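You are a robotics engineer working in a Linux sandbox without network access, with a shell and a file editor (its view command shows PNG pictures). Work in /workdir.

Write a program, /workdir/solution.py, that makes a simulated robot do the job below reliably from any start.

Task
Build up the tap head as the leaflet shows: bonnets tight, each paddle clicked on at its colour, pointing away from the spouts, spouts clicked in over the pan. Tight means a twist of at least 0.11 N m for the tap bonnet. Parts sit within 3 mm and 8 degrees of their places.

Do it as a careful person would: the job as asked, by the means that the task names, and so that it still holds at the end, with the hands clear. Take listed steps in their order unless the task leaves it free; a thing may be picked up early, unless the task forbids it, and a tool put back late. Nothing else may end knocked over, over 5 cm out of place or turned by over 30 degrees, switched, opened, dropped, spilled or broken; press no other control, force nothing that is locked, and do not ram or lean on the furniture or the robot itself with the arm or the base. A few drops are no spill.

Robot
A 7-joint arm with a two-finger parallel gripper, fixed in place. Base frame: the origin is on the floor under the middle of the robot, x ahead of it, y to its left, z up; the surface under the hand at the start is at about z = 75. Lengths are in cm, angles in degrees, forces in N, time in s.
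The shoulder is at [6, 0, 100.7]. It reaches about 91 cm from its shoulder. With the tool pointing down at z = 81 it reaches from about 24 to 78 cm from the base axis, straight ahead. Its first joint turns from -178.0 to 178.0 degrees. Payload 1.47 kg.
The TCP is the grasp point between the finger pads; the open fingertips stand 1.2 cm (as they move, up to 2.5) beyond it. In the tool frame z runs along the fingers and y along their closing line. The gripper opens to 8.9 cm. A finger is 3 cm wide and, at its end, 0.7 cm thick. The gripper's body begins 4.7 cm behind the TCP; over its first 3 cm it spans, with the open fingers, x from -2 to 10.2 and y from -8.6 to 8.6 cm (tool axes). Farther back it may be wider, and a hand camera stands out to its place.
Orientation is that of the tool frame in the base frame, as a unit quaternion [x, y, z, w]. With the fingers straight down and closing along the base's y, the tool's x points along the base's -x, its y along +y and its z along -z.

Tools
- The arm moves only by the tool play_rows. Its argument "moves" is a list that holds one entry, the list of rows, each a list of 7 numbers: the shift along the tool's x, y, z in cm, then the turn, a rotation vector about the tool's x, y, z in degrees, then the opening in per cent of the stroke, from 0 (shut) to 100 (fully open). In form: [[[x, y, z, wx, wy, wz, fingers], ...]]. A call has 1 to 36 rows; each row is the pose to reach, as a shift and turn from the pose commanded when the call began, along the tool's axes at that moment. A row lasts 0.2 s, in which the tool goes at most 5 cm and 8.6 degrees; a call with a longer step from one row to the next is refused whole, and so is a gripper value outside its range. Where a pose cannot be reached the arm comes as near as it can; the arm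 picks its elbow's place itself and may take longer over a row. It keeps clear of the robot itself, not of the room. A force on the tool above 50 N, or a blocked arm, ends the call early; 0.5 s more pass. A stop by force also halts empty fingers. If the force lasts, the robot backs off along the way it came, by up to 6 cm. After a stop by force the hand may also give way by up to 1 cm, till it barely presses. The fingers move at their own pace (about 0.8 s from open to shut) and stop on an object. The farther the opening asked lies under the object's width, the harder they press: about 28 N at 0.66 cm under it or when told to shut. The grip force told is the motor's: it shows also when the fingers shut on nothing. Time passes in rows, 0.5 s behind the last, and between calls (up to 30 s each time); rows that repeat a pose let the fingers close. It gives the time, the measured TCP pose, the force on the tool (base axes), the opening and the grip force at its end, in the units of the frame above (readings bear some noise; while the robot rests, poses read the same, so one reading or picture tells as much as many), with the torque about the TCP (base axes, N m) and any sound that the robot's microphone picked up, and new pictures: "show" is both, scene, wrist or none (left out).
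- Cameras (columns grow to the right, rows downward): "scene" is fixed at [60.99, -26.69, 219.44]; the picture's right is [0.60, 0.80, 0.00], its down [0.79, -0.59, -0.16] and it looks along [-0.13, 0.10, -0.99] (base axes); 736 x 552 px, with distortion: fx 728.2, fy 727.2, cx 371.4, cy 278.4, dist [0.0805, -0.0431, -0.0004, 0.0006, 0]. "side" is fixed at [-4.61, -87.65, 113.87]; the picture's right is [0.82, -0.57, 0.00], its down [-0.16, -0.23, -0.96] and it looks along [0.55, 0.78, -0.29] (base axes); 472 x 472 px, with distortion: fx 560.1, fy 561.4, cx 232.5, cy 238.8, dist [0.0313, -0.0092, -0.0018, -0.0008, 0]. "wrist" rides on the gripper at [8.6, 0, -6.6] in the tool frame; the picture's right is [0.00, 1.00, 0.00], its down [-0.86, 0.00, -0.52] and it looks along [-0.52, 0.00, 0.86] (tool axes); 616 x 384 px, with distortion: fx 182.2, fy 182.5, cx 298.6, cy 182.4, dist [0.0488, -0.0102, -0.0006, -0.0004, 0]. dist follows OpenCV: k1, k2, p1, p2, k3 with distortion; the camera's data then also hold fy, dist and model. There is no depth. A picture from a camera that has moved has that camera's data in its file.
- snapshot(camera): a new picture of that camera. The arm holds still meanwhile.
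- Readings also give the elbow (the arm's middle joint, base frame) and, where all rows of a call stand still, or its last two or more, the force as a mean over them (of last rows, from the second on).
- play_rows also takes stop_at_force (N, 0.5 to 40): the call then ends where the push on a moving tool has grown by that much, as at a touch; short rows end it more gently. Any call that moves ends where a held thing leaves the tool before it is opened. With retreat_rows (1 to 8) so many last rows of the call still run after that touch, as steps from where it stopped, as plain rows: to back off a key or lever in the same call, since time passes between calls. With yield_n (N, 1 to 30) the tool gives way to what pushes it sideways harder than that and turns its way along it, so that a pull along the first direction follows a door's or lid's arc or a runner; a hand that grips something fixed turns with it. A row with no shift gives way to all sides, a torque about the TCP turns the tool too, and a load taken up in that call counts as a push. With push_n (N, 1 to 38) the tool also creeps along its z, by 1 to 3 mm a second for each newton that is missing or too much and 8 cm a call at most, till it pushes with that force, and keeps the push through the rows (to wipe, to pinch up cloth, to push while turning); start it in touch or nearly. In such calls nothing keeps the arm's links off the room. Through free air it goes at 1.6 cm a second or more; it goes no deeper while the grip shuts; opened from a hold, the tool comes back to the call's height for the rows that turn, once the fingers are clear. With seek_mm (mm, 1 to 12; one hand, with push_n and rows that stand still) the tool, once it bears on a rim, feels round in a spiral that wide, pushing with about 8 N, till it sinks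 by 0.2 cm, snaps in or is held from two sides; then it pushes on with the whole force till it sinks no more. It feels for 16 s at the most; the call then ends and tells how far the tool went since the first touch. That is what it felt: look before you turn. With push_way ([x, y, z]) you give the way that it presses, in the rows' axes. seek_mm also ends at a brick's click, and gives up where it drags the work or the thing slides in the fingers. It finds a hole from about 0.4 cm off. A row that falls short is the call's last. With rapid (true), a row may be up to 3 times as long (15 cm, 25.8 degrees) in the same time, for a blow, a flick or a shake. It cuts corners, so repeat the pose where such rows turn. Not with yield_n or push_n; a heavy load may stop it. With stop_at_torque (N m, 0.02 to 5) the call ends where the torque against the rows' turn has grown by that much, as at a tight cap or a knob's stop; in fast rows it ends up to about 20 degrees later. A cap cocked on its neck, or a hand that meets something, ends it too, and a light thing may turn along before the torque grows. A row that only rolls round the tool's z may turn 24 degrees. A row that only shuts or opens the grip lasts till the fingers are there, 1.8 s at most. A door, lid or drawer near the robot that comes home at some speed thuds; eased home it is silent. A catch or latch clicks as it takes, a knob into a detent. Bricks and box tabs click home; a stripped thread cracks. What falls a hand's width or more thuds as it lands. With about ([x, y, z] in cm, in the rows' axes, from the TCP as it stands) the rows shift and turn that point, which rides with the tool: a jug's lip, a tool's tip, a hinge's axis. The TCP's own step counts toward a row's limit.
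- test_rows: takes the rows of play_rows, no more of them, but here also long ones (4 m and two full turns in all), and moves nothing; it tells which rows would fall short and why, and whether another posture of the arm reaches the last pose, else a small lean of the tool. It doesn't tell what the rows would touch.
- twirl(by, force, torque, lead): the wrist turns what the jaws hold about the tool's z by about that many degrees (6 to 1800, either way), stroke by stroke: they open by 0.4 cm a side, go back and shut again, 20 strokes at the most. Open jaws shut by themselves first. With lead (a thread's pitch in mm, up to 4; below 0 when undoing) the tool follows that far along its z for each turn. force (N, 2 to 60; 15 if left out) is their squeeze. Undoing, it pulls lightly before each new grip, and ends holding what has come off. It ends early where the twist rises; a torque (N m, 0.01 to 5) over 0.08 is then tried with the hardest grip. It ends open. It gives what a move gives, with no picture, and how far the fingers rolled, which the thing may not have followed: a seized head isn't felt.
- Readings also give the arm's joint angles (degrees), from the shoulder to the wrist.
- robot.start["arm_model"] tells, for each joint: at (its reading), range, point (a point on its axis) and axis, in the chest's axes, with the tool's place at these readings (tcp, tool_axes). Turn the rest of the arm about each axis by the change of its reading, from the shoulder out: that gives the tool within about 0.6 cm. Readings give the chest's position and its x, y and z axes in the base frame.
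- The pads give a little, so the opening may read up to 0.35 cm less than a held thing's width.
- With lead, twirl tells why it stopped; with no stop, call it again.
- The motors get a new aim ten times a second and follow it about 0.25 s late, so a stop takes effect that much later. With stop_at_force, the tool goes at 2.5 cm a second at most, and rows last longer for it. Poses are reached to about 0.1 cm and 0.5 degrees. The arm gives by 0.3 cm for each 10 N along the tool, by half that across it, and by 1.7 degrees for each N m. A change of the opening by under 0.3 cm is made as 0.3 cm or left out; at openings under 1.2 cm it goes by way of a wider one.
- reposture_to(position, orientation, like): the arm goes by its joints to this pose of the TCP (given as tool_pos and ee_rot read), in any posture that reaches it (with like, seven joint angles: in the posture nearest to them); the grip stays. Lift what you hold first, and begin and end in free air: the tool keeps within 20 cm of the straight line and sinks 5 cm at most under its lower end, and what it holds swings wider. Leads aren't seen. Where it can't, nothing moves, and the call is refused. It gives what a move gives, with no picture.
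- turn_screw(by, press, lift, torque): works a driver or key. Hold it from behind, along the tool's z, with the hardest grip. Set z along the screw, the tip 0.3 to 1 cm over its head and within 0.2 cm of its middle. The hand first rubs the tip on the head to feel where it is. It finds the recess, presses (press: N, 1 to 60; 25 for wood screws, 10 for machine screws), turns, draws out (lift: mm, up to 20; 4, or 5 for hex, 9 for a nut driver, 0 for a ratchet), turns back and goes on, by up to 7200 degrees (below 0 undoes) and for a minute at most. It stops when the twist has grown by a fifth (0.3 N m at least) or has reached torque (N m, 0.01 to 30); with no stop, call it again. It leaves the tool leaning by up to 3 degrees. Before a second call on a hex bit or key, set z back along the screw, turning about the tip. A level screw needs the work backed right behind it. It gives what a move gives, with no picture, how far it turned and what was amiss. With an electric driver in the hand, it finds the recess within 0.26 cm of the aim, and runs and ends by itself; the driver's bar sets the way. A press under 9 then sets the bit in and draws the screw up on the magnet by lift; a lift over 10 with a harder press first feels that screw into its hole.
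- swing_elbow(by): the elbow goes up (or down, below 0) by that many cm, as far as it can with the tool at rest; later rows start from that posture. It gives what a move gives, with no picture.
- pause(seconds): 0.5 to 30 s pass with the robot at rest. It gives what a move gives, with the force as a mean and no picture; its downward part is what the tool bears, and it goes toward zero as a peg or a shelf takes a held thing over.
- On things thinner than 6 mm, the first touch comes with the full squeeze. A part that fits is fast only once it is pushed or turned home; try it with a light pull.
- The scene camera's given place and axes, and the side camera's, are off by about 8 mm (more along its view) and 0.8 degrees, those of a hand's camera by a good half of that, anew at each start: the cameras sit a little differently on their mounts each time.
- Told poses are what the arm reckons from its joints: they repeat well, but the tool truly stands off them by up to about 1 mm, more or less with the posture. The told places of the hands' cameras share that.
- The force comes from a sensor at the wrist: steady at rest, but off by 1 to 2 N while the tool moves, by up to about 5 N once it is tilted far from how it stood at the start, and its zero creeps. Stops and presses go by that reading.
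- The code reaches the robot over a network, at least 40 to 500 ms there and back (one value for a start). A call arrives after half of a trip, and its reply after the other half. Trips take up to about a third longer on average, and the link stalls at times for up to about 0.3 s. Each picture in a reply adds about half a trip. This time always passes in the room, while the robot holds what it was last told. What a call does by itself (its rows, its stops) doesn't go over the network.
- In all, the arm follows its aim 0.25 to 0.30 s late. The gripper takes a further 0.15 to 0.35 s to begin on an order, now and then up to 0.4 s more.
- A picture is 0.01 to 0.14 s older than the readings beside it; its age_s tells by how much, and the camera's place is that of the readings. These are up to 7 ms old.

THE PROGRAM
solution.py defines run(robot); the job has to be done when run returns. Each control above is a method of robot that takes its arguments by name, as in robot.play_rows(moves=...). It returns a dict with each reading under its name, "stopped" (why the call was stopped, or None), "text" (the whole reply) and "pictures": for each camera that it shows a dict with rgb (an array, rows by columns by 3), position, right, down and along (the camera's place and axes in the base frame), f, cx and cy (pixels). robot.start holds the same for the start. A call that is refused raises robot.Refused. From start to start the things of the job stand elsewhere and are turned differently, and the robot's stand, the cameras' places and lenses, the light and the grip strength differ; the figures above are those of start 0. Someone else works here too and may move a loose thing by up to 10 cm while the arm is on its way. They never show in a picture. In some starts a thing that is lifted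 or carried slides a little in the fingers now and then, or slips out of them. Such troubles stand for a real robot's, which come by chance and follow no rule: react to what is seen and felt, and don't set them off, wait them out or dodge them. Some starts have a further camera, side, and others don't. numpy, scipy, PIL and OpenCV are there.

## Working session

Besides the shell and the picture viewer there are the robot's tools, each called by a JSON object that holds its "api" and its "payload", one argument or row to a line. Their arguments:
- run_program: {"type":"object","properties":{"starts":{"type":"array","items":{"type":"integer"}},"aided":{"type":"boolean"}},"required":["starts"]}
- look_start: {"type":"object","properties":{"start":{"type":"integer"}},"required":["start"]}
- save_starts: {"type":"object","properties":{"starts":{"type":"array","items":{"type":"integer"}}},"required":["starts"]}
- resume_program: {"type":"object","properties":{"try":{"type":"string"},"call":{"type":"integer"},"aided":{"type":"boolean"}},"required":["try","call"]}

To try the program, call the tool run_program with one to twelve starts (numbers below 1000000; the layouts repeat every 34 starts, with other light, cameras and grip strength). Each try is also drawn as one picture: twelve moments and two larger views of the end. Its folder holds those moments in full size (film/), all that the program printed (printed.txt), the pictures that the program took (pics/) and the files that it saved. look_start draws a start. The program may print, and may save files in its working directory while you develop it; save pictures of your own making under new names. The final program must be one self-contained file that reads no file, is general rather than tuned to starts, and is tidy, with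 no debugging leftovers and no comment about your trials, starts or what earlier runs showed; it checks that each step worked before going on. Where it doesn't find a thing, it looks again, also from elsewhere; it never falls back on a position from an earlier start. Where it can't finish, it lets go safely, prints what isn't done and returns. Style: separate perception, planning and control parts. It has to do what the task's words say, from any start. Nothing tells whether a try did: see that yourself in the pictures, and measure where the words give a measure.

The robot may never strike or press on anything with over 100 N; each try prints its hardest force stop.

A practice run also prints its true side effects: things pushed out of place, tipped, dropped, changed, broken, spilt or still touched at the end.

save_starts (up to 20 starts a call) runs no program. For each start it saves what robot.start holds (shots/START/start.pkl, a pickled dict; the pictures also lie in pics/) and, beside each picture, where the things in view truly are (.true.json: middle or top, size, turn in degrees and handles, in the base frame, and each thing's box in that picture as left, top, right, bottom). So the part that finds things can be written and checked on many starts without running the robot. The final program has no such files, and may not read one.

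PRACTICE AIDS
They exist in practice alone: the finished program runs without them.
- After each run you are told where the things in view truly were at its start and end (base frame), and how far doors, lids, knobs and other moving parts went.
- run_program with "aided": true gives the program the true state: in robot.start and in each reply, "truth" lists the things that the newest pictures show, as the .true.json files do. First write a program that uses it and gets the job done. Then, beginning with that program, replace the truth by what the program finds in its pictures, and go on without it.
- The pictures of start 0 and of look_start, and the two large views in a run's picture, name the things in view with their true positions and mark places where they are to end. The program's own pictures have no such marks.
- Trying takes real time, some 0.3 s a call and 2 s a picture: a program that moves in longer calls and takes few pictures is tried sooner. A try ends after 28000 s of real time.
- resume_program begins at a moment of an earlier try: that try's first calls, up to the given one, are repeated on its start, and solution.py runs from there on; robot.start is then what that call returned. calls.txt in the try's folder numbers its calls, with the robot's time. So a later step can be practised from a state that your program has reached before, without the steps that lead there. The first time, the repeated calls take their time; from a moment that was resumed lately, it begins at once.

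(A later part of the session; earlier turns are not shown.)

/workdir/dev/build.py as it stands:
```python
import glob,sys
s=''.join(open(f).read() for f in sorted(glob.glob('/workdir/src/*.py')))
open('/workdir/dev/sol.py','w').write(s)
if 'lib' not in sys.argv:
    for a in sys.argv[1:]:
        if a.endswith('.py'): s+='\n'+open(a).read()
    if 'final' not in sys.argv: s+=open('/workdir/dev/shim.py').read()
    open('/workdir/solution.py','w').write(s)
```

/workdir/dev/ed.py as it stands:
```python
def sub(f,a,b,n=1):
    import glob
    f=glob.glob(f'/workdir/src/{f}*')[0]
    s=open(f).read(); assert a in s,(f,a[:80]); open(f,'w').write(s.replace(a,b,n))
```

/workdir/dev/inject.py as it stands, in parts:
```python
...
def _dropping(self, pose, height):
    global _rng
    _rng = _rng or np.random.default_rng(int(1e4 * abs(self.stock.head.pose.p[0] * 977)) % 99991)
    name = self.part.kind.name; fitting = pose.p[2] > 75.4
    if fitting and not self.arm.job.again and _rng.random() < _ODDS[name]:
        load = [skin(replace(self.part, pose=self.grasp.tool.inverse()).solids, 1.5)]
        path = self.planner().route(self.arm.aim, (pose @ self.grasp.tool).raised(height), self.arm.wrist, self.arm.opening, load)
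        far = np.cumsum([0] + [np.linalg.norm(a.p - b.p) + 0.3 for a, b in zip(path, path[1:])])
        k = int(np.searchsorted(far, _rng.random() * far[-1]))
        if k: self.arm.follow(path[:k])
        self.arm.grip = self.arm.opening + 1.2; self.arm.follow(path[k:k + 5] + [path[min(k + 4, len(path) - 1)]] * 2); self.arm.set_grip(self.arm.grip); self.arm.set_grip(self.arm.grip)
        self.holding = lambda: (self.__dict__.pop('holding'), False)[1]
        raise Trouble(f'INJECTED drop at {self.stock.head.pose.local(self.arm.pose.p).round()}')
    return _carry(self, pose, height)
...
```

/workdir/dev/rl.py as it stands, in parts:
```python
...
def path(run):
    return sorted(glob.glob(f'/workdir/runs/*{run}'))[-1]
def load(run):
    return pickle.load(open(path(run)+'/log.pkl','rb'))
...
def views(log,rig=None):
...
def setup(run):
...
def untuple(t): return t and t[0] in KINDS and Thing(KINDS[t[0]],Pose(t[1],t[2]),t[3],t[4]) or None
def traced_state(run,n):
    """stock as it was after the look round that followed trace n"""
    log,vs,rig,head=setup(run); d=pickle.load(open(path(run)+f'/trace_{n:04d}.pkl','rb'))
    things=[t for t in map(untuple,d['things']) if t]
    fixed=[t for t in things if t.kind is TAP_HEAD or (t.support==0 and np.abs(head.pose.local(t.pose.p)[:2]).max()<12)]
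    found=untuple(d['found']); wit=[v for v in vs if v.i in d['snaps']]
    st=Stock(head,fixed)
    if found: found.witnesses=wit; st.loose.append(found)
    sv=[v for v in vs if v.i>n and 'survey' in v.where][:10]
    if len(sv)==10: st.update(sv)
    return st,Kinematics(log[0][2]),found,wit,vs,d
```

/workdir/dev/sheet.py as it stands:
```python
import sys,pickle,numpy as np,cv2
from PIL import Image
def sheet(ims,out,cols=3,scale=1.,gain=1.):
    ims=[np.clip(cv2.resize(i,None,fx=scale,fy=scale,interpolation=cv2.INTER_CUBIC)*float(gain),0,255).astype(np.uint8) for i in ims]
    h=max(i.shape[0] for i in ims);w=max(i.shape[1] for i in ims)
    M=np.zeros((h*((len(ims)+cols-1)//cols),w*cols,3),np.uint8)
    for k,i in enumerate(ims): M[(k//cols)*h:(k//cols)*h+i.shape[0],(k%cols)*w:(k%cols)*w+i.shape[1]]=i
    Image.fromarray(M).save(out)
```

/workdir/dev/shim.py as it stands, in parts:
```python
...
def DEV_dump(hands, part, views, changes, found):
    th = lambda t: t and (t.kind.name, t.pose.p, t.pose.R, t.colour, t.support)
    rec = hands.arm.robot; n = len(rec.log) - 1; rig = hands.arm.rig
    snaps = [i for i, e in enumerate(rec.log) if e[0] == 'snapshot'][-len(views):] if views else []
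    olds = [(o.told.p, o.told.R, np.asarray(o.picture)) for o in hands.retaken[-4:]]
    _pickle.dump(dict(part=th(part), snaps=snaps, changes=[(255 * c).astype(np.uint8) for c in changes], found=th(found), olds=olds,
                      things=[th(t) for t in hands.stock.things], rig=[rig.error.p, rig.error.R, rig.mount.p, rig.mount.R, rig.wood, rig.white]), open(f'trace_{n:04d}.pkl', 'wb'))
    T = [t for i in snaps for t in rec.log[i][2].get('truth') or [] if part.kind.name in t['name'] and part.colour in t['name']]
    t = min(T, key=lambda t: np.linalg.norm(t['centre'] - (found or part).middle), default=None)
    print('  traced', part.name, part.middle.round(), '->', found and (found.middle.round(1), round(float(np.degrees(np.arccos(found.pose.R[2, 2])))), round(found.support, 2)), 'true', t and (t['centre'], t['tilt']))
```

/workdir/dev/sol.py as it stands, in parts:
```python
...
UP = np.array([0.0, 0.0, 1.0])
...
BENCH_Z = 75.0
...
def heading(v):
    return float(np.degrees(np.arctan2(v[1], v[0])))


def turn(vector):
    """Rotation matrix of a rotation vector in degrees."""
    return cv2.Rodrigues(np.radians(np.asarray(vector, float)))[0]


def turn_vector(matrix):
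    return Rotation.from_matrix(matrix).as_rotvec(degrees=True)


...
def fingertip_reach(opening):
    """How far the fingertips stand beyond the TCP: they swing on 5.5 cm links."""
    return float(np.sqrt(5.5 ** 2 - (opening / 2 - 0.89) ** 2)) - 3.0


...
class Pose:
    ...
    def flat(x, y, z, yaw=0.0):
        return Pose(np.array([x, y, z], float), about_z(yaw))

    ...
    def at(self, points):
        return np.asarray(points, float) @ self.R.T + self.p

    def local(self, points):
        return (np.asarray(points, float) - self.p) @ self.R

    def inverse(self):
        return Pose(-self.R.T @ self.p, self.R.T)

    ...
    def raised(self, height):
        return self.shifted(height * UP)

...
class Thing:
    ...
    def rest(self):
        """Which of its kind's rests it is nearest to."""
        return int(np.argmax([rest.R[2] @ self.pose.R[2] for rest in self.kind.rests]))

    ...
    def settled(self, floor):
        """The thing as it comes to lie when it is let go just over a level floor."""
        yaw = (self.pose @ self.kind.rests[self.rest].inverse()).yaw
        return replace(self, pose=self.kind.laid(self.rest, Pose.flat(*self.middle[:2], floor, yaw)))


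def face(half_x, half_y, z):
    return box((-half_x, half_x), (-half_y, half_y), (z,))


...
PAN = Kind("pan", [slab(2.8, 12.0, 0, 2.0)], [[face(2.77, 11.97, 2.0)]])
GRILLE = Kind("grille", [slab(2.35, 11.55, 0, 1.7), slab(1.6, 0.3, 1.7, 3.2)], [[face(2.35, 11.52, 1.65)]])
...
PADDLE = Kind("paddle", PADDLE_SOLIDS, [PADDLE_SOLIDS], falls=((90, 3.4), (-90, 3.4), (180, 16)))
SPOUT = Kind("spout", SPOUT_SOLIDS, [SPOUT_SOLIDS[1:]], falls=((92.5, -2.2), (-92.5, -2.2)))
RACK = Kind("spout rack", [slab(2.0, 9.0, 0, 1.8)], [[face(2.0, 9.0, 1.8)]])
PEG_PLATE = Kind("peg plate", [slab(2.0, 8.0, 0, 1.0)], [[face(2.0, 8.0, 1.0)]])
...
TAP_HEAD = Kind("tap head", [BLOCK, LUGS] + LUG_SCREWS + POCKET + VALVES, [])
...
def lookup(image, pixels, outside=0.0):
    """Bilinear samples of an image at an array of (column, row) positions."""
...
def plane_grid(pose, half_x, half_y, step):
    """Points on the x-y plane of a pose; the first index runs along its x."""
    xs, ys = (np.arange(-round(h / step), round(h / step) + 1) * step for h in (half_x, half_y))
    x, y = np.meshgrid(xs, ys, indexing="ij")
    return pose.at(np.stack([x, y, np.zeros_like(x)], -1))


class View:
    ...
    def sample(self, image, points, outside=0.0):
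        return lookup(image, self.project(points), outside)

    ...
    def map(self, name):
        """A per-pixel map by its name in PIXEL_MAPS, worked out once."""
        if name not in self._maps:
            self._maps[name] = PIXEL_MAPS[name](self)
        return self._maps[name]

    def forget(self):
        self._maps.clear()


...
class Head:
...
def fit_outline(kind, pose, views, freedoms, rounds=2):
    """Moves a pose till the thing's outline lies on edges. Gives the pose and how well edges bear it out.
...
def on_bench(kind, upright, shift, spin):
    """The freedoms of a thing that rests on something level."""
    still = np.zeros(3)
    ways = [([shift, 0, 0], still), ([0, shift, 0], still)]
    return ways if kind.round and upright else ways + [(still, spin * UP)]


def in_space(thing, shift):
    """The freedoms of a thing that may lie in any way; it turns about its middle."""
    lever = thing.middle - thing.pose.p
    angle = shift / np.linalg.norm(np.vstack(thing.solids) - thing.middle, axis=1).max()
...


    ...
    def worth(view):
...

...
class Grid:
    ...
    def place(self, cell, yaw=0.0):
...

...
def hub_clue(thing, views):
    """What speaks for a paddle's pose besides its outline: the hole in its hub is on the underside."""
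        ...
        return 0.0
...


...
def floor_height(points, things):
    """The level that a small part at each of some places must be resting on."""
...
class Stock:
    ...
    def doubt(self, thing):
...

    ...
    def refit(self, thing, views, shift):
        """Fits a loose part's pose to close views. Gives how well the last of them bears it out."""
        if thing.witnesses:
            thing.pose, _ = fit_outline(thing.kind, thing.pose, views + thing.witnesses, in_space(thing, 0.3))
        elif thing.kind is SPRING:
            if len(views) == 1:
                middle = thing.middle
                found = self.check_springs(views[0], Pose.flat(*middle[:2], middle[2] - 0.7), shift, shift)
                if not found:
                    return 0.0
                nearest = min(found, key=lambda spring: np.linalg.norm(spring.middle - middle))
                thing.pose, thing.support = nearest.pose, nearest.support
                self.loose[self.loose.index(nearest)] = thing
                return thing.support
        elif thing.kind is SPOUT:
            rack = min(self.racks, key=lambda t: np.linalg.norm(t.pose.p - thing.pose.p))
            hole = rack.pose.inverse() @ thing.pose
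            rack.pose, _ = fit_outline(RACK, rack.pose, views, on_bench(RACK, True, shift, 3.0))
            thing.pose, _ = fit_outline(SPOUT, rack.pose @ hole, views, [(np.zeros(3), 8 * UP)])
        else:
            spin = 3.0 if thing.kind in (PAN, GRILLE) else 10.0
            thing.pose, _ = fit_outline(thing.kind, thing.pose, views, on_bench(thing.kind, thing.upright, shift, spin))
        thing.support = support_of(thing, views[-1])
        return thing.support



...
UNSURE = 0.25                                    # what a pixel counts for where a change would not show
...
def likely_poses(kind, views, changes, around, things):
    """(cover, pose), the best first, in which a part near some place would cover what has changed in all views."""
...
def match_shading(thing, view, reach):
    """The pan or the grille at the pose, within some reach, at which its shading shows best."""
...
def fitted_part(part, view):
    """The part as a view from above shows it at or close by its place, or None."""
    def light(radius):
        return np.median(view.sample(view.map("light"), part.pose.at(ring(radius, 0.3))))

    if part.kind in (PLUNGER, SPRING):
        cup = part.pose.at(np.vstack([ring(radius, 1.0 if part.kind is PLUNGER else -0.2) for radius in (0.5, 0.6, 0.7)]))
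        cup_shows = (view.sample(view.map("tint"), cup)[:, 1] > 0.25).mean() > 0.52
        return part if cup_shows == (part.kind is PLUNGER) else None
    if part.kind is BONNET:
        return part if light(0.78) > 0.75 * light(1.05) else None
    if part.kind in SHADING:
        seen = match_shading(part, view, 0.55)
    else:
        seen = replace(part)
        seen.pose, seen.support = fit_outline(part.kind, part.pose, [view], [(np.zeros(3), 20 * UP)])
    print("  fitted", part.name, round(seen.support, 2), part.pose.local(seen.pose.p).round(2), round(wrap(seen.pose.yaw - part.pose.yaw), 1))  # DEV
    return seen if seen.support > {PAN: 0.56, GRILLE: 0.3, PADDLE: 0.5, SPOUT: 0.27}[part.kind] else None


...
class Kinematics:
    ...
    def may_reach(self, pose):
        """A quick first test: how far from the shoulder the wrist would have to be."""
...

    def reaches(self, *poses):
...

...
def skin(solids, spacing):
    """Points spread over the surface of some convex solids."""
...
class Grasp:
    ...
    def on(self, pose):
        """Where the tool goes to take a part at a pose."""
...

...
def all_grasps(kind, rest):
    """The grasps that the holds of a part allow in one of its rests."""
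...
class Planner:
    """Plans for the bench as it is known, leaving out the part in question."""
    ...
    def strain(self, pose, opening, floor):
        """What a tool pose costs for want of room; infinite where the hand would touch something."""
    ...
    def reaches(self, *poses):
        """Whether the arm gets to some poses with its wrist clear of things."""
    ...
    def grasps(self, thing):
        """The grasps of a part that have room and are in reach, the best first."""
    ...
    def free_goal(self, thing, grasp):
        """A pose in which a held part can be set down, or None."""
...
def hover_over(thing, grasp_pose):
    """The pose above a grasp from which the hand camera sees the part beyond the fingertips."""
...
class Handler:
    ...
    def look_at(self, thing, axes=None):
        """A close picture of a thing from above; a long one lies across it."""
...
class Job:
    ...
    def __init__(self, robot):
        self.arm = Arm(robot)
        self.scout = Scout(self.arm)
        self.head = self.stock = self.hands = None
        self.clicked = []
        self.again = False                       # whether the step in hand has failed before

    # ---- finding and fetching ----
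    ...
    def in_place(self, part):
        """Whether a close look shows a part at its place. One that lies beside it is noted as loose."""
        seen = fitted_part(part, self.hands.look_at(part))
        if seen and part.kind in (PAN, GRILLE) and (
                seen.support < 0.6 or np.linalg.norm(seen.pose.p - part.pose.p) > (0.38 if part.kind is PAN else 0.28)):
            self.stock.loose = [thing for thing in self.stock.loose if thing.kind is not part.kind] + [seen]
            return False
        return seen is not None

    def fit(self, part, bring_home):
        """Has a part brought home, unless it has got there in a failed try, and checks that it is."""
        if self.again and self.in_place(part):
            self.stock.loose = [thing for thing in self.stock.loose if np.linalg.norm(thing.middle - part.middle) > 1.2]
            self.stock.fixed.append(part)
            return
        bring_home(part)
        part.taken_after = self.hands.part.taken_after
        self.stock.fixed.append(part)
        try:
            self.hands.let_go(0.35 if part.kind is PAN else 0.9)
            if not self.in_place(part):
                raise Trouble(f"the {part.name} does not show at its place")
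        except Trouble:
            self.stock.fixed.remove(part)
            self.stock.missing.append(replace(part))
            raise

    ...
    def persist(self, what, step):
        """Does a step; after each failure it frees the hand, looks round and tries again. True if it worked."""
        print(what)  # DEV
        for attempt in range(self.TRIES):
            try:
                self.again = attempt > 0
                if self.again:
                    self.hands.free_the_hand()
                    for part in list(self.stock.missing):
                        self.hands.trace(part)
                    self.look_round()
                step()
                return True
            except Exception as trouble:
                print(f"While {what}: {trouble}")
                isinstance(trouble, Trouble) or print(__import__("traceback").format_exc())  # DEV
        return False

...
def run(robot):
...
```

```bash
cd /workdir && grep -h "fitted grille\|fitted pan" runs/02[0-6]_*/out.txt | cut -d']' -f2- | sort | cut -c1-70 | awk '{printf "%s |", $0; if (NR%3==0) print ""}' | sed 's/fitted//g; s/  */ /g'; grep -H "slipped\|not gripped" runs/01[6-9]_*/out.txt runs/02[0-3]_*/out.txt | cut -c6-130
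```

```text
 grille 0.17 [-0.5 0.05 0. ] 0.0 | grille 0.18 [-0.5 0.23 0. ] 0.0 | grille 0.19 [-0.55 0.28 0. ] 0.4 |
 grille 0.24 [-0.6 0.32 0. ] 0.4 | grille 0.25 [-0.6 0.32 0. ] 0.4 | grille 0.25 [-0.69 0.37 0. ] 0.4 |
 grille 0.31 [ 0.23 -0.36 0. ] 0.3 | grille 0.33 [-0.17 -0.43 0. ] -0.1 | grille 0.33 [-0.83 -0.57 0. ] -0.1 |
 grille 0.34 [0.12 0.51 0. ] -0.2 | grille 0.39 [ 0.09 -0.63 0. ] -0.2 | grille 0.42 [-0.05 -0.18 0. ] 0.4 |
 grille 0.43 [-0.7 0.23 0. ] 0.0 | grille 0.44 [-0.75 -0.42 0. ] 0.0 | grille 0.45 [-0.74 -0.33 0. ] 0.1 |
 grille 0.52 [0.37 0.05 0. ] 0.4 | grille 0.76 [ 0.05 -0.05 0. ] 0.4 | grille 0.77 [ 0.09 -0.09 0. ] 0.0 |
 grille 0.78 [ 0.23 -0.05 0. ] 0.4 | grille 0.8 [ 0.14 -0.05 0. ] 0.4 | grille 0.8 [0.32 0.14 0. ] -0.4 |
 grille 0.8 [0.32 0.14 0. ] -0.4 | grille 0.8 [0.37 0.37 0. ] -0.4 | grille 0.81 [ 0.05 -0.05 0. ] -0.4 |
 grille 0.81 [0.37 0.18 0. ] -0.4 | grille 0.81 [0.37 0.37 0. ] -0.4 | grille 0.82 [ 0.14 -0.09 0. ] 0.4 |
 grille 0.83 [ 0.05 -0. 0. ] 0.0 | grille 0.83 [ 0.09 -0.05 0. ] 0.0 | grille 0.83 [ 0.27 -0.14 0. ] 0.4 |
 grille 0.83 [-0.05 0.09 0. ] 0.4 | grille 0.84 [ 0.27 -0.14 0. ] 0.4 | grille 0.84 [-0. -0.05 0. ] 0.4 |
 grille 0.85 [ 0.23 -0.05 0. ] 0.0 | grille 0.86 [-0. 0.05 0. ] 0.4 | grille 0.87 [0. 0.18 0. ] 0.0 |
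 grille 0.88 [ 0.05 -0. 0. ] 0.4 | grille 0.89 [-0.14 -0.05 0. ] 0.4 | pan 0.31 [0.23 0.46 0. ] 0.4 |
 pan 0.32 [0.23 0.55 0. ] 0.0 | pan 0.33 [ 0. -0.55 0. ] -1.7 | pan 0.38 [-0.14 -0.55 0. ] 0.0 |
 pan 0.38 [-0.28 -0.55 0. ] 0.4 | pan 0.39 [-0.23 -0.55 0. ] 0.0 | pan 0.4 [-0.14 0.46 0. ] 0.0 |
 pan 0.4 [-0.18 0.5 0. ] 0.0 | pan 0.4 [-0.18 -0.5 0. ] 0.0 | pan 0.4 [-0.23 -0.5 0. ] 0.0 |
 pan 0.4 [-0.23 -0.55 0. ] 0.0 | pan 0.41 [-0.18 -0.5 0. ] 0.0 | pan 0.41 [-0.18 -0.55 0. ] 0.0 |
 pan 0.41 [-0.23 0.55 0. ] 0.0 | pan 0.41 [-0.23 0.6 0. ] 0.0 | pan 0.41 [-0.23 -0.55 0. ] 0.0 |
 pan 0.41 [-0.23 -0.6 0. ] 0.0 | pan 0.41 [-0.29 -0.05 0. ] -0.2 | pan 0.42 [-0.14 0.55 0. ] 0.0 |
 pan 0.42 [-0.18 0.5 0. ] 0.0 | pan 0.42 [-0.18 0.55 0. ] 0.0 | pan 0.42 [-0.18 -0.46 0. ] 0.0 |
 pan 0.42 [-0.18 -0.55 0. ] 0.0 | pan 0.42 [-0.18 -0.55 0. ] 0.0 | pan 0.42 [-0.18 -0.6 0. ] 0.0 |
 pan 0.42 [-0.18 -0.6 0. ] 0.0 | pan 0.42 [-0.23 -0.5 0. ] 0.0 | pan 0.42 [-0.23 -0.55 0. ] 0.0 |
 pan 0.43 [-0.14 -0.5 0. ] 0.0 | pan 0.43 [-0.18 -0.5 0. ] 0.0 | pan 0.43 [-0.29 -0.14 0. ] 0.1 |
 pan 0.43 [-0.33 -0.01 0. ] 0.0 | pan 0.44 [-0. 0.55 0. ] -1.2 | pan 0.44 [0.14 0.5 0. ] 0.0 |
 pan 0.45 [-0.33 0.23 0. ] -0.0 | pan 0.45 [-0.33 -0.02 0. ] -0.1 | pan 0.46 [0.04 0.46 0. ] -1.2 |
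 pan 0.47 [-0.35 -0.06 0. ] -0.1 | pan 0.48 [-0.32 -0.08 0. ] 0.1 | pan 0.49 [-0.34 -0.04 0. ] 0.2 |
 pan 0.63 [-0.14 0.18 0. ] 1.7 | pan 0.8 [-0.14 -0.05 0. ] 0.0 | pan 0.81 [-0.09 0.05 0. ] 0.0 |
 pan 0.82 [-0.09 0. 0. ] 0.4 | pan 0.82 [-0.09 0.09 0. ] -0.4 | pan 0.83 [-0.05 -0.05 0. ] 0.0 |
 pan 0.83 [-0.05 -0.05 0. ] 0.4 | pan 0.83 [-0.14 0.05 0. ] -0.4 | pan 0.84 [-0.05 -0.14 0. ] 0.4 |
 pan 0.84 [-0.09 0. 0. ] 0.4 | pan 0.84 [-0.18 -0.14 0. ] 0.0 | pan 0.85 [-0.05 0.05 0. ] 0.4 |
 pan 0.86 [-0.09 -0.14 0. ] 0.0 | pan 0.86 [-0.23 -0. 0. ] 0.0 | pan 0.87 [-0.09 0.18 0. ] 0.4 |
 pan 0.88 [-0.05 -0. 0. ] 0.4 | pan 0.89 [-0.09 0.14 0. ] 0.0 |018_start102/out.txt:[177] TROUBLE the spring was not gripped well
019_start118/out.txt:[142] TROUBLE the spring was not gripped well
023_start159/out.txt:[51] While fitting the pan: the pan was not gripped well
023_start163/out.txt:[47] While clearing the pocket: the spring was not gripped well
```

```bash
cd /workdir && cat > /tmp/a.py <<'EOF'
from rl import *
import os
tot=0
for d in sorted(glob.glob('runs/0[012]*')):
    k=int(os.path.basename(d)[:3])
    if k<16 or k in (21,24,25) or not os.path.exists(d+'/log.pkl'): continue
    log=pickle.load(open(d+'/log.pkl','rb')); grip=None; n=0; ev=[]
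    for i,(nm,kw,r,w) in enumerate(log):
        if 'take' in w and 'set_grip' in w and 'travel' not in w and r.get('grip_force',0)>5: grip=(i,r['clock'],np.array(r['tool_pos']),r['opening']); n+=1
        s=str(r.get('stopped'))
        if ('left' in s or 'slip' in s or 'lost' in s) and grip:
            ev.append(f"#{n} w={grip[3]} dt={r['clock']-grip[1]:.1f} dz={r['tool_pos'][2]-grip[2][2]:.1f} dxy={np.linalg.norm((r['tool_pos']-grip[2])[:2]):.1f} {w.split('>')[-5:-2]}")
    tot+=n
    if ev or k>=22: print(os.path.basename(d),n,ev)
print(tot)
EOF
dev/py /tmp/a.py | cut -c1-260
```

```text
018_start107 2 ["#1 w=5.6 dt=4.4 dz=5.5 dxy=0.1 ['take', 'move', 'follow']", "#2 w=5.6 dt=7.1 dz=7.0 dxy=19.1 ['carry', 'travel', 'follow']"]
018_start116 15 ["#2 w=5.61 dt=1.9 dz=2.6 dxy=0.1 ['take', 'move', 'follow']", "#3 w=5.61 dt=3.2 dz=5.4 dxy=0.2 ['take', 'move', 'follow']"]
020_start116 20 ["#2 w=2.17 dt=9.2 dz=7.3 dxy=19.6 ['carry', 'travel', 'follow']", "#20 w=5.61 dt=2.2 dz=2.4 dxy=0.0 ['take', 'move', 'follow']"]
022_start136 18 []
022_start137 16 []
022_start138 17 []
022_start139 16 ["#1 w=5.62 dt=1.6 dz=2.0 dxy=0.1 ['take', 'move', 'follow']"]
022_start140 17 []
022_start141 14 ["#14 w=2.2 dt=5.5 dz=4.5 dxy=11.2 ['carry', 'travel', 'follow']"]
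022_start142 18 []
022_start143 17 []
023_start145 18 []
023_start153 18 ["#13 w=2.17 dt=9.2 dz=3.0 dxy=14.0 ['carry', 'travel', 'follow']"]
023_start154 17 []
023_start156 18 []
023_start158 17 ["#17 w=1.0 dt=12.9 dz=6.1 dxy=0.3 ['take', 'move', 'follow']"]
023_start159 17 []
023_start162 17 []
023_start163 18 []
023_start165 17 []
023_start169 17 []
026_start166 2 []
026_start167 5 []
026_start170 7 []
026_start171 6 []
026_start172 23 []
026_start173 1 []
026_start174 23 []
026_start175 5 []
659
```

```bash
cd /workdir && cat dev/ed.py; cat > dev/traces.py <<'EOF'
"""offline evaluation of find_dropped on recorded traces"""
from rl import *
import os,time
from multiprocessing import Pool
def one(run):
    log,vs,rig,head=setup(run); out=[]; done=[]
    for f in sorted(glob.glob(path(run)+'/trace_*.pkl')):
        d=pickle.load(open(f,'rb')); part=untuple(d['part']); wit=[v for v in vs if v.i in d['snaps']]
        if len(wit)<2 or (only and only not in part.kind.name): continue
        things=[t for t in map(untuple,d['things']) if t]
        t0=time.time(); found=find_dropped(part,wit,[c.astype(np.float32)/255 for c in d['changes']],things); t0=time.time()-t0
        T=[t for v in wit for t in v.truth or [] if part.kind.name in t['name'] and part.colour in t['name']]
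        t=min(T,key=lambda t:np.linalg.norm(t['centre']-(found or part).middle),default=None)
        tilt=found and round(float(np.degrees(np.arccos(found.pose.R[2,2]))))
        out.append(f"{run[-3:]} {f[-8:-4]} {part.name:8s} "+(f"err {(found.middle-t['centre']).round(1)} tilt {tilt}/{t['tilt']} sup {found.support:.2f} bottom {found.bottom-t['foot_top_z'][0]:.1f} {t0:.0f}s" if found and t else f"{found and found.middle.round(1)} {t and t['centre']}"))
        for v in wit: v.forget()
    return out
only=os.environ.get('ONLY','')
if __name__=='__main__':
    runs=[os.path.basename(p) for a in sys.argv[1:] for p in sorted(glob.glob(f'/workdir/runs/{a}*'))]
    for o in Pool(4).imap(one,runs): print('\n'.join(o)) if o else 0
EOF
nproc; cat > /tmp/e.py <<'EOF'
from ed import sub
sub('00','from scipy.optimize import least_squares','from scipy.optimize import least_squares, linprog')
sub('30','''def floor_height(points, things):
    """The level that a small part at each of some places must be resting on."""
    tops = BENCH_Z
    for thing in things:
        if thing.kind in (TAP_HEAD, PEG_PLATE, RACK, GRILLE):
            spots = thing.pose.local(points)[..., :2]
            for solid in thing.kind.solids:
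                over = ((solid.min(0)[:2] < spots) & (spots < solid.max(0)[:2])).all(-1)
                tops = np.maximum(tops, over * (thing.pose.p[2] + solid[:, 2].max()))
    return tops
''','''def floor_height(points, things, carriers=(TAP_HEAD, PEG_PLATE, RACK, GRILLE), inset=0.0):
    """The level that a part at each of some places must be resting on."""
    tops = BENCH_Z
    for thing in things:
        if thing.kind in carriers and thing.upright:
            spots = thing.pose.local(points)[..., :2]
            for solid in thing.kind.solids:
                over = ((solid.min(0)[:2] + inset < spots) & (spots < solid.max(0)[:2] - inset)).all(-1)
                tops = np.maximum(tops, over * (thing.pose.p[2] + solid[:, 2].max()))
    return tops
''')
sub('30','''            thing.pose, _ = fit_outline(thing.kind, thing.pose, views + thing.witnesses, in_space(thing, 0.3))
''','''            thing.pose = fit_stray(thing, views + thing.witnesses, self.things, 0.3).pose
''')
sub('33','''        sunk = np.clip(lookup(floors, (points - places[0, 0])[..., 1::-1] / 0.4) - points[..., 2] - 0.2, 0, 1)
        return (cover(points, blur) - sunk).mean(1)
''','''        gaps = points[..., 2] - lookup(floors, (points - places[0, 0])[..., 1::-1] / 0.4, BENCH_Z)
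        sunk, afloat = np.clip(-gaps - 0.2, 0, 1), np.clip(gaps.min(1) - 0.5, 0, 2)
        return (cover(points, blur) - sunk).mean(1) - 0.15 * sunk.max(1) - 0.05 * afloat
''')
sub('33','''def find_dropped(''','''def lodged(thing, things):
    """A part lowered and tilted till it rests on what is under it. What stands much higher is rather beside it."""
    own, pose = skin(thing.kind.solids, 0.5), thing.pose
    others = [other for other in things if other is not thing]
    for most in (0.3, 0.2, 0.05):
        points = pose.at(own)
        middle = points.mean(0)
        rises = floor_height(points, others, {other.kind for other in others}, 0.2) - points[:, 2]
        rises = np.where(rises > 1.3, BENCH_Z - points[:, 2], rises)
        levers = np.c_[np.ones(len(own)), np.cross(points - middle, UP)[:, :2]]
        rise, *tilt = linprog([1, 0, 0], -levers, -rises, bounds=[(None, None)] + [(-most, most)] * 2).x
        spin = turn(np.degrees([*tilt, 0]))
        pose = Pose(middle + rise * UP + spin @ (pose.p - middle), spin @ pose.R)
    return pose


def fit_stray(thing, views, things, shift):
    """A part that may lie in any way, fitted to some views. A pose in which it would rest gets the benefit of the doubt."""
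    kind, others = thing.kind, [other for other in things if other is not thing]
    free, resting = replace(thing), replace(thing)
    free.pose, free.support = resting.pose, _ = fit_outline(kind, thing.pose, views, in_space(thing, shift), 3)
    for size in (1.0, 0.3):
        resting.pose = lodged(resting, others)
        resting.pose, resting.support = fit_outline(kind, resting.pose, views, on_bench(kind, False, 0.5 * size, 8 * size))
    free.support *= 0.9
    best = max(free, resting, key=lambda stray: stray.support)
    if kind.round:
        best.pose = best.pose @ Pose.flat(0, 0, 0, heading(best.pose.R[2]) - 90)
    return best


def find_dropped(''')
sub('33','''            thing = replace(part, pose=pose, witnesses=views)
            thing.pose, thing.support = fit_outline(part.kind, pose, views, in_space(thing, 0.5), 3)
            found.append((thing.support + 0.5 * cover + hub_clue(thing, views), thing))
''','''            thing = fit_stray(replace(part, pose=pose, witnesses=views), views, things, 0.5)
            cover = np.mean([view.sample(change, skin(thing.solids, 0.5), UNSURE) for view, change in zip(views, changes)])
            found.append((thing.support + 0.5 * cover + hub_clue(thing, views), thing))
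''')
sub('33','''    others = [other for other in things if other is not thing]
    for most''','''    for most''')
sub('33','floor_height(points, others, {other.kind for other in others}, 0.2)','floor_height(points, things, {other.kind for other in things}, 0.2)')
EOF
dev/py /tmp/e.py && python dev/build.py lib && time dev/py dev/traces.py 026
```

```text
def sub(f,a,b,n=1):
    import glob
    f=glob.glob(f'/workdir/src/{f}*')[0]
    s=open(f).read(); assert a in s,(f,a[:80]); open(f,'w').write(s.replace(a,b,n))
2
166 0087 grille   err [-0.2  0.2  0.4] tilt 164/6 sup 0.29 bottom 0.3 36s
166 0122 grille   err [0.  0.2 0.1] tilt 167/6 sup 0.29 bottom 0.2 47s
166 0156 grille   err [-0.3 -0.6  0.6] tilt 173/6 sup 0.33 bottom 0.9 29s
167 0119 plunger  err [0.1 0.2 0.3] tilt 98/98 sup 0.62 bottom 0.7 6s
167 0182 plunger  err [ 0.1 -0.1  0.2] tilt 103/98 sup 0.71 bottom 0.4 5s
167 0216 plunger  err [0.2 0.  0.3] tilt 102/98 sup 0.66 bottom 0.4 16s
167 0251 plunger  err [-0.  -0.   0.3] tilt 98/98 sup 0.35 bottom 0.7 10s
170 0155 plunger  err [0.2 0.1 0.3] tilt 98/98 sup 0.66 bottom 0.7 8s
170 0189 plunger  err [0.2 0.  0.3] tilt 98/98 sup 0.62 bottom 0.7 10s
170 0258 plunger  err [0.2 0.1 0.3] tilt 98/98 sup 0.67 bottom 0.7 9s
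170 0320 plunger  err [0.2 0.  0.3] tilt 98/98 sup 0.62 bottom 0.7 9s
171 0071 pan      err [ 0.1  0.2 -0. ] tilt 13/13 sup 0.36 bottom 0.0 33s
171 0197 plunger  err [ 0.2  0.9 -1.1] tilt 146/98 sup 0.48 bottom -2.0 11s
171 0231 plunger  err [ 0.6  1.5 -1.4] tilt 153/98 sup 0.40 bottom -2.4 11s
172 0087 grille   err [ 0.3 -0.  -0. ] tilt 16/19 sup 0.46 bottom 0.1 41s
172 0124 grille   err [ 0.3 -0.  -0. ] tilt 16/19 sup 0.47 bottom 0.1 37s
172 0209 plunger  err [-0.   0.  -0.1] tilt 0/0 sup 0.50 bottom -0.1 3s
172 0393 bonnet   err [-0.   0.1  0. ] tilt 0/0 sup 0.64 bottom 0.0 4s
172 0470 bonnet   err [ 0. -0.  0.] tilt 0/0 sup 0.61 bottom -0.0 6s
172 0547 bonnet   err [-0.1  0.   0. ] tilt 0/0 sup 0.59 bottom 0.0 4s
172 0747 spout    err [0.7 0.2 0.2] tilt 94/93 sup 0.46 bottom 0.3 9s
172 0811 spout    err [0.6 0.4 0.1] tilt 91/89 sup 0.43 bottom 0.5 6s
172 0847 spout    err [0.7 0.3 0.1] tilt 89/89 sup 0.39 bottom 0.6 6s
172 0881 spout    err [0.7 0.2 0. ] tilt 87/89 sup 0.38 bottom 0.5 7s
173 0071 pan      err [ 0.2 -0.1  0.8] tilt 166/15 sup 0.31 bottom 0.6 37s
174 0091 pan      err [-1.9  2.5  0.6] tilt 77/0 sup 0.28 bottom -1.4 8s
174 0129 pan      err [-0.1  0.  -0. ] tilt 5/0 sup 0.39 bottom -0.6 9s
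174 0268 spring   err [-0.1  0.1  0.3] tilt 5/0 sup 0.43 bottom 0.2 5s
174 0366 bonnet   err [-0.  -0.1  0. ] tilt 0/0 sup 0.48 bottom 0.0 15s
174 0595 spout    None [45.9, -18.8, 79.3]
174 0672 spout    err [-0.2  0.3  0.1] tilt 93/93 sup 0.44 bottom 0.4 19s
174 0680 spout    None [43.6, 14.5, 81.6]
174 0748 spout    err [-2.5  0.8  0.9] tilt 59/96 sup 0.32 bottom -0.1 10s
174 0783 spout    err [-0.3 -0.1 -1.5] tilt 93/96 sup 0.36 bottom 0.9 11s
175 0070 pan      None [38.5, 39.4, 77.2]
175 0127 pan      None [38.3, 39.5, 76.9]
175 0135 grille   None [38.4, 39.9, 78.1]
175 0191 pan      None [38.4, 40.0, 76.6]
175 0199 grille   None [38.4, 40.2, 77.6]
175 0207 grille   None [38.4, 40.2, 77.6]
175 0259 pan      None [38.5, 39.9, 76.6]
175 0267 grille   None [38.6, 40.0, 77.6]
175 0275 grille   None [38.6, 40.0, 77.6]
175 0283 grille   None [38.6, 40.0, 77.6]
real	2m45.110s
user	5m6.640s
sys	0m11.603s
```

```bash
cd /workdir && cat > /tmp/e.py <<'EOF'
from ed import sub
sub('33','''    turns = Rotation.random(12000, rng)
''','''    tilts = Rotation.from_rotvec(rng.normal(0, 2.0 if kind.falls else 0.15, (12000, 3)))
    turns = tilts * Rotation.from_rotvec(rng.uniform(0, 2 * np.pi, (len(tilts), 1)) * UP)
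''')
sub('33','''    guesses, found = [], []
    for cover, pose in likely_poses(part.kind, views, changes, part.middle, things):
        marks = pose.at(np.vstack(part.kind.solids)[::8] * ([0, 0, 1] if part.kind.round else 1))
        if len(found) < 12 and cover > 0.5 and all(np.abs(marks - other).max() > 0.7 for other in guesses):
            guesses.append(marks)
            thing = fit_stray(replace(part, pose=pose, witnesses=views), views, things, 0.5)
            cover = np.mean([view.sample(change, skin(thing.solids, 0.5), UNSURE) for view, change in zip(views, changes)])
            found.append((thing.support + 0.5 * cover + hub_clue(thing, views), thing))
    return max(found, key=lambda entry: entry[0], default=(0, None))[1]
''','''    def worth(thing):
        points = skin(thing.solids, 0.5)
        cover = np.mean([view.sample(change, points, UNSURE) for view, change in zip(views, changes)])
        return thing.support + 0.5 * cover + hub_clue(thing, views)

    points = skin(part.solids, 1.0)
    guesses = [part.pose.raised((floor_height(points, things) - points[:, 2]).max())]
    marks = np.vstack(part.kind.solids)[::3] * ([0, 0, 1] if part.kind.round else 1)
    for cover, pose in likely_poses(part.kind, views, changes, part.middle, things):
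        if cover > 0.45 and all(np.abs(pose.at(marks) - other.at(marks)).max() > 0.7 for other in guesses):
            guesses.append(pose)
    return max((fit_stray(replace(part, pose=pose, witnesses=views), views, things, 0.5) for pose in guesses[:12]), key=worth)
''')
sub('33','as it lies now, or None."""','as it most likely lies now."""')
sub('33','own, pose = skin(thing.kind.solids, 0.5), thing.pose','own, pose = skin(thing.kind.solids, 0.9), thing.pose')
sub('30','''{PAN, GRILLE, RACK, PEG_PLATE} - {thing.kind for thing in self.things})''','''{PAN, GRILLE, RACK, PEG_PLATE} - {thing.kind for thing in self.fixed})''')
sub('80','''            flat = found.settled(BENCH_Z).pose.inverse() @ found.pose
            if part.kind is SPOUT or np.linalg.norm(flat.p) > 0.4 or np.linalg.norm(turn_vector(flat.R)) > 12:
                self.stock.loose.append(found)
''','''            self.stock.loose.append(found)
''')
EOF
dev/py /tmp/e.py && python dev/build.py lib && time ONLY=n dev/py dev/traces.py 026_start17[1345] | grep -v "plunger\|bonnet"; ONLY=gri dev/py dev/traces.py 026_start166 026_start175
```

```text
171 0071 pan      err [ 0.1  0.2 -0.1] tilt 13/13 sup 0.36 bottom 0.0 28s
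173 0071 pan      err [ 0.   0.2 -0.3] tilt 8/15 sup 0.29 bottom -0.1 35s
174 0091 pan      err [-0.1 -0.1 -0.2] tilt 2/0 sup 0.43 bottom -0.6 32s
174 0129 pan      err [ 0.  -2.  -0.1] tilt 1/0 sup 0.36 bottom -0.2 10s
174 0268 spring   err [-0.1 -0.   0.1] tilt 5/0 sup 0.42 bottom -0.0 2s
175 0070 pan      err [-0.2  0.1 -0.1] tilt 3/0 sup 0.37 bottom -0.6 6s
175 0127 pan      err [0.  0.1 0.3] tilt 1/6 sup 0.33 bottom 0.4 7s
175 0191 pan      err [0.7 0.5 2.1] tilt 0/0 sup 0.34 bottom 2.1 8s
175 0259 pan      err [0.9 0.3 2.1] tilt 0/0 sup 0.29 bottom 2.1 8s
166 0087 grille   err [-0.1  0.3 -0. ] tilt 12/6 sup 0.26 bottom 0.1 13s
166 0122 grille   err [ 0.   0.2 -0.6] tilt 6/6 sup 0.35 bottom -0.0 6s
166 0156 grille   err [-1.9 -6.5 -1.2] tilt 5/6 sup 0.28 bottom -0.6 7s
real	0m49.638s
user	1m32.530s
sys	0m2.827s
/workdir/dev/traces.py:14: RuntimeWarning: invalid value encountered in arccos
  tilt=found and round(float(np.degrees(np.arccos(found.pose.R[2,2]))))
multiprocessing.pool.RemoteTraceback: 
"""
Traceback (most recent call last):
  File "/workdir/dev/traces.py", line 14, in one
    tilt=found and round(float(np.degrees(np.arccos(found.pose.R[2,2]))))
                   ~~~~~^^^^^^^^^^^^^^^^^^^^^^^^^^^^^^^^^^^^^^^^^^^^^^^^^
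ValueError: cannot convert float NaN to integer
"""

The above exception was the direct cause of the following exception:

Traceback (most recent call last):
  File "/workdir/dev/traces.py", line 21, in <module>
    for o in Pool(4).imap(one,runs): print('\n'.join(o)) if o else 0
             ~~~~~~~~~~~~^^^^^^^^^^
ValueError: cannot convert float NaN to integer
```

```bash
cd /workdir && sed -i 's/np.arccos(found.pose.R\[2,2\])/np.arccos(min(1,found.pose.R[2,2]))/' dev/traces.py && sed -i 's/np.arccos(found.pose.R\[2, 2\])/np.arccos(min(1, found.pose.R[2, 2]))/' dev/shim.py && cat > /tmp/e.py <<'EOF'
from ed import sub
sub('05','''    @cached_property
    def rests(self):''','''    @cached_property
    def size(self):
        """Half of its longest extent."""
        return np.ptp(np.vstack(self.solids), axis=0).max() / 2

    @cached_property
    def rests(self):''')
sub('30','''        spots = plane_grid(Pose.flat(*part.middle[:2], floor_height(part.middle, self.things) + 1), 6, 6, 1.5)
''','''        reach = 4 + part.kind.size
        spots = plane_grid(Pose.flat(*part.middle[:2], floor_height(part.middle, self.things) + 1), reach, reach, reach / 4)
''')
sub('33','''    free.pose, free.support = resting.pose, _ = fit_outline(kind, thing.pose, views, in_space(thing, shift), 3)
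''','''    free.pose, free.support = fit_outline(kind, thing.pose, views, in_space(thing, shift), 3)
    if kind in (PAN, GRILLE):
        free.pose, _ = fit_outline(kind, free.pose, views, [(3.0 * free.pose.R[:, 1], np.zeros(3))])
        free.pose, free.support = fit_outline(kind, free.pose, views, in_space(free, shift), 3)
    resting.pose = free.pose
''')
EOF
dev/py /tmp/e.py && python dev/build.py lib && time ONLY=pan dev/py dev/traces.py 026_start17[1345] | grep -v "plunger\|bonnet"; ONLY=gri dev/py dev/traces.py 026_start166 026_start175 026_start172
```

```text
171 0071 pan      err [ 0.1  0.2 -0.1] tilt 13/13 sup 0.36 bottom 0.0 47s
173 0071 pan      err [ 0.   0.2 -0.6] tilt 4/15 sup 0.31 bottom -0.1 56s
174 0091 pan      err [-0.1 -0.1 -0.2] tilt 3/0 sup 0.43 bottom -0.6 54s
174 0129 pan      err [-0.1 -0.  -0.2] tilt 2/0 sup 0.40 bottom -0.6 13s
175 0070 pan      err [-0.1 -0.  -0.1] tilt 3/0 sup 0.35 bottom -0.6 7s
175 0127 pan      err [ 0.3 -0.3  0.3] tilt 1/6 sup 0.33 bottom 0.4 10s
175 0191 pan      err [0.7 0.5 2.1] tilt 0/0 sup 0.34 bottom 2.1 10s
175 0259 pan      err [ 0.1 -0.7  0.3] tilt 1/0 sup 0.27 bottom 0.1 10s
166 0087 grille   err [-0.1  0.3 -0.1] tilt 11/6 sup 0.27 bottom 0.0 42s
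166 0122 grille   err [ 0.   0.2 -0.5] tilt 6/6 sup 0.35 bottom -0.0 21s
166 0156 grille   err [ 0.   0.2 -0.5] tilt 12/6 sup 0.32 bottom -0.3 18s
175 0135 grille   err [ 0.5 -0.6  1.2] tilt 0/1 sup 0.27 bottom 1.3 7s
175 0199 grille   err [ 0.  -0.2  0.5] tilt 2/0 sup 0.34 bottom 0.4 6s
175 0207 grille   err [ 1.1 -1.6  2.2] tilt 1/0 sup 0.30 bottom 2.1 7s
175 0267 grille   err [-0.8  0.8  1.7] tilt 0/0 sup 0.24 bottom 1.7 7s
175 0275 grille   err [-1.7  1.1  2.3] tilt 0/0 sup 0.29 bottom 2.3 8s
175 0283 grille   err [-1.6  1.2  1.7] tilt 0/0 sup 0.24 bottom 1.7 8s
172 0087 grille   err [ 0.3 -0.  -0. ] tilt 16/19 sup 0.46 bottom 0.1 43s
172 0124 grille   err [ 0.3 -0.  -0. ] tilt 16/19 sup 0.47 bottom 0.1 30s
real	1m10.504s
user	2m11.464s
sys	0m3.664s
```

```bash
cd /workdir && cat > /tmp/e.py <<'EOF'
from ed import sub
sub('35','''    return seen if seen.support > {PAN: 0.56, GRILLE: 0.3, PADDLE: 0.5, SPOUT: 0.27}[part.kind] else None
''','''    near = np.abs(part.pose.local(seen.pose.p)).max() < 0.53
    return seen if near and seen.support > {PAN: 0.72, GRILLE: 0.4, PADDLE: 0.5, SPOUT: 0.27}[part.kind] else None
''')
sub('30','''        elif thing.kind is SPOUT:
            rack =''','''        elif thing.kind is GRILLE and thing.bottom > BENCH_Z + 0.5:
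            seen = match_shading(thing, views[0], 0.2)
            thing.pose = seen.pose
            return seen.support
        elif thing.kind is SPOUT:
            rack =''')
sub('80','''        self.again = False                       # whether the step in hand has failed before
''','''        self.failures = 0                        # of the step in hand
''')
sub('80','''        """Whether a close look shows a part at its place. One that lies beside it is noted as loose."""
        seen = fitted_part(part, self.hands.look_at(part))
        if seen and part.kind in (PAN, GRILLE) and (
                seen.support < 0.6 or np.linalg.norm(seen.pose.p - part.pose.p) > (0.38 if part.kind is PAN else 0.28)):
            self.stock.loose = [thing for thing in self.stock.loose if thing.kind is not part.kind] + [seen]
            return False
''','''        """Whether a close look shows a part at its place. A grille that lies a little off is noted as loose."""
        seen = fitted_part(part, self.hands.look_at(part))
        if seen and part.kind is GRILLE and (
                seen.support < 0.7 or np.linalg.norm(seen.pose.p - part.pose.p) > 0.26 + 0.04 * self.failures):
            self.stock.loose = [thing for thing in self.stock.loose if thing.kind is not GRILLE] + [seen]
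            return False
''')
sub('80','''        if self.again and self.in_place(part):
            self.stock.loose = [thing for thing in self.stock.loose if np.linalg.norm(thing.middle - part.middle) > 1.2]
            self.stock.fixed.append(part)
            return
''','''        self.stock.missing = [thing for thing in self.stock.missing if thing.kind is part.kind]
        if self.failures and self.in_place(part):
            self.stock.loose = [thing for thing in self.stock.loose if np.linalg.norm(thing.middle - part.middle) > 1.2]
            self.stock.missing = [thing for thing in self.stock.missing if np.linalg.norm(thing.middle - part.middle) > 5]
            self.stock.fixed.append(part)
            return
''')
sub('80','''        for attempt in range(self.TRIES):
            try:
                self.again = attempt > 0
                if self.again:
''','''        for self.failures in range(self.TRIES):
            try:
                if self.failures:
''')
s=open('dev/inject.py').read().replace('self.arm.job.again','self.arm.job.failures'); open('dev/inject.py','w').write(s)
s=open('dev/rl.py').read().replace("""    found=untuple(d['found']); wit=[v for v in vs if v.i in d['snaps']]
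""","""    wit=[v for v in vs if v.i in d['snaps']]
    found=find_dropped(untuple(d['part']),wit,[c.astype(np.float32)/255 for c in d['changes']],things)
"""); open('dev/rl.py','w').write(s)
EOF
dev/py /tmp/e.py; python dev/build.py lib; cat > dev/why.py <<'EOF'
from rl import *
from collections import Counter
for a in sys.argv[1:]:
    run,n=a.split(':'); st,kin,f,wit,vs,d=traced_state(run,int(n))
    print(run,n,f.name,f.rest,st.head.pose.local(f.middle).round(1),'bottom',round(f.bottom,2),'up',f.pose.R[2].round(2),'r',np.linalg.norm((f.middle-kin.shoulder)[:2]).round())
    pl=Planner(kin,st,f); c=Counter()
    for g in all_grasps(f.kind,f.rest):
        pose=g.on(f.pose)
        if not kin.may_reach(pose): c['mayreach',g.width]+=1; continue
        tips = pose.at(face(1.5, g.width / 2, fingertip_reach(g.width)))[:, 2].min()
        s=pl.strain(pose,g.opening,min(f.bottom,tips-.1))
        if not np.isfinite(s): c['strain',g.width]+=1; continue
        if not pl.reaches(pose,hover_over(f,pose)): c['reach',g.width]+=1; continue
        c['ok',g.width]+=1
    print('  ',dict(c))
    for g in islice(pl.grasps(f),3): print('  ',g.width,round(g.cost,1), pl.free_goal(f,g) is not None, 'tips',round(g.rest[2,2],1))
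EOF
dev/py dev/why.py 026_start170:155 026_start167:119 026_start167:182 026_start172:747 026_start172:847 026_start174:672 026_start173:71 026_start166:122
```

```text
026_start170 155 plunger 1 [ 8.5 21.   0.8] bottom 74.99 up [ 0.    0.99 -0.14] r 60.0
   {('strain', 0.6): 6, ('ok', 1.6): 108}
   1.6 4.0 True tips -0.1
   1.6 4.0 True tips -0.1
   1.6 4.4 True tips -0.1
026_start167 119 plunger 1 [14.8 12.1  0.8] bottom 74.99 up [ 0.    0.99 -0.14] r 64.0
   {('strain', 0.6): 6, ('strain', 1.6): 104, ('mayreach', 1.6): 4}
026_start167 182 plunger 1 [-10.5  10.4   3.4] bottom 77.4 up [-0.    0.98 -0.21] r 40.0
   {('strain', 0.6): 6, ('strain', 1.6): 27, ('ok', 1.6): 81}
   1.6 5.4 True tips -0.1
   1.6 5.4 True tips -0.1
   1.6 4.8 True tips -0.1
026_start172 747 spout 2 [-10.5  -5.5   3.3] bottom 77.41 up [ 0.05 -1.   -0.07] r 39.0
   {('strain', 1.0): 13, ('ok', 1.0): 8, ('reach', 1.0): 3, ('strain', 1.1): 4, ('ok', 1.1): 4, ('strain', 1.45): 12, ('ok', 1.45): 10, ('reach', 1.45): 2}
   1.0 1.0 True tips 1.0
   1.0 1.4 True tips 1.0
   1.0 1.4 True tips 1.0
026_start172 847 spout 2 [-10.5  -5.2   2.7] bottom 76.27 up [ 0.27 -0.96  0.02] r 39.0
   {('strain', 1.0): 24, ('strain', 1.1): 8, ('strain', 1.45): 24}
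026_start174 672 spout 1 [-18.3  -6.5   0.8] bottom 75.0 up [ 0.02  1.   -0.04] r 26.0
   {('strain', 1.0): 16, ('ok', 1.0): 8, ('strain', 1.1): 4, ('ok', 1.1): 4, ('strain', 1.45): 4, ('ok', 1.45): 20}
   1.0 0.5 True tips 1.0
   1.0 0.8 True tips 1.0
   1.0 0.8 True tips 1.0
026_start173 71 pan 0 [-15.6   6.6   1. ] bottom 74.86 up [ 0.07 -0.    1.  ] r 36.0
   {('ok', 5.6): 26}
   5.6 1.2 True tips 1.0
   5.6 1.2 True tips 1.0
   5.6 0.0 True tips 1.0
026_start166 122 grille 0 [-13.1 -17.    2. ] bottom 74.86 up [0.02 0.09 1.  ] r 48.0
   {('reach', 0.6): 14, ('strain', 0.6): 8, ('ok', 0.6): 10, ('strain', 4.7): 16, ('ok', 4.7): 8}
   0.6 0.7 True tips 1.0
   0.6 0.5 True tips 1.0
   0.6 1.1 True tips 1.0
```

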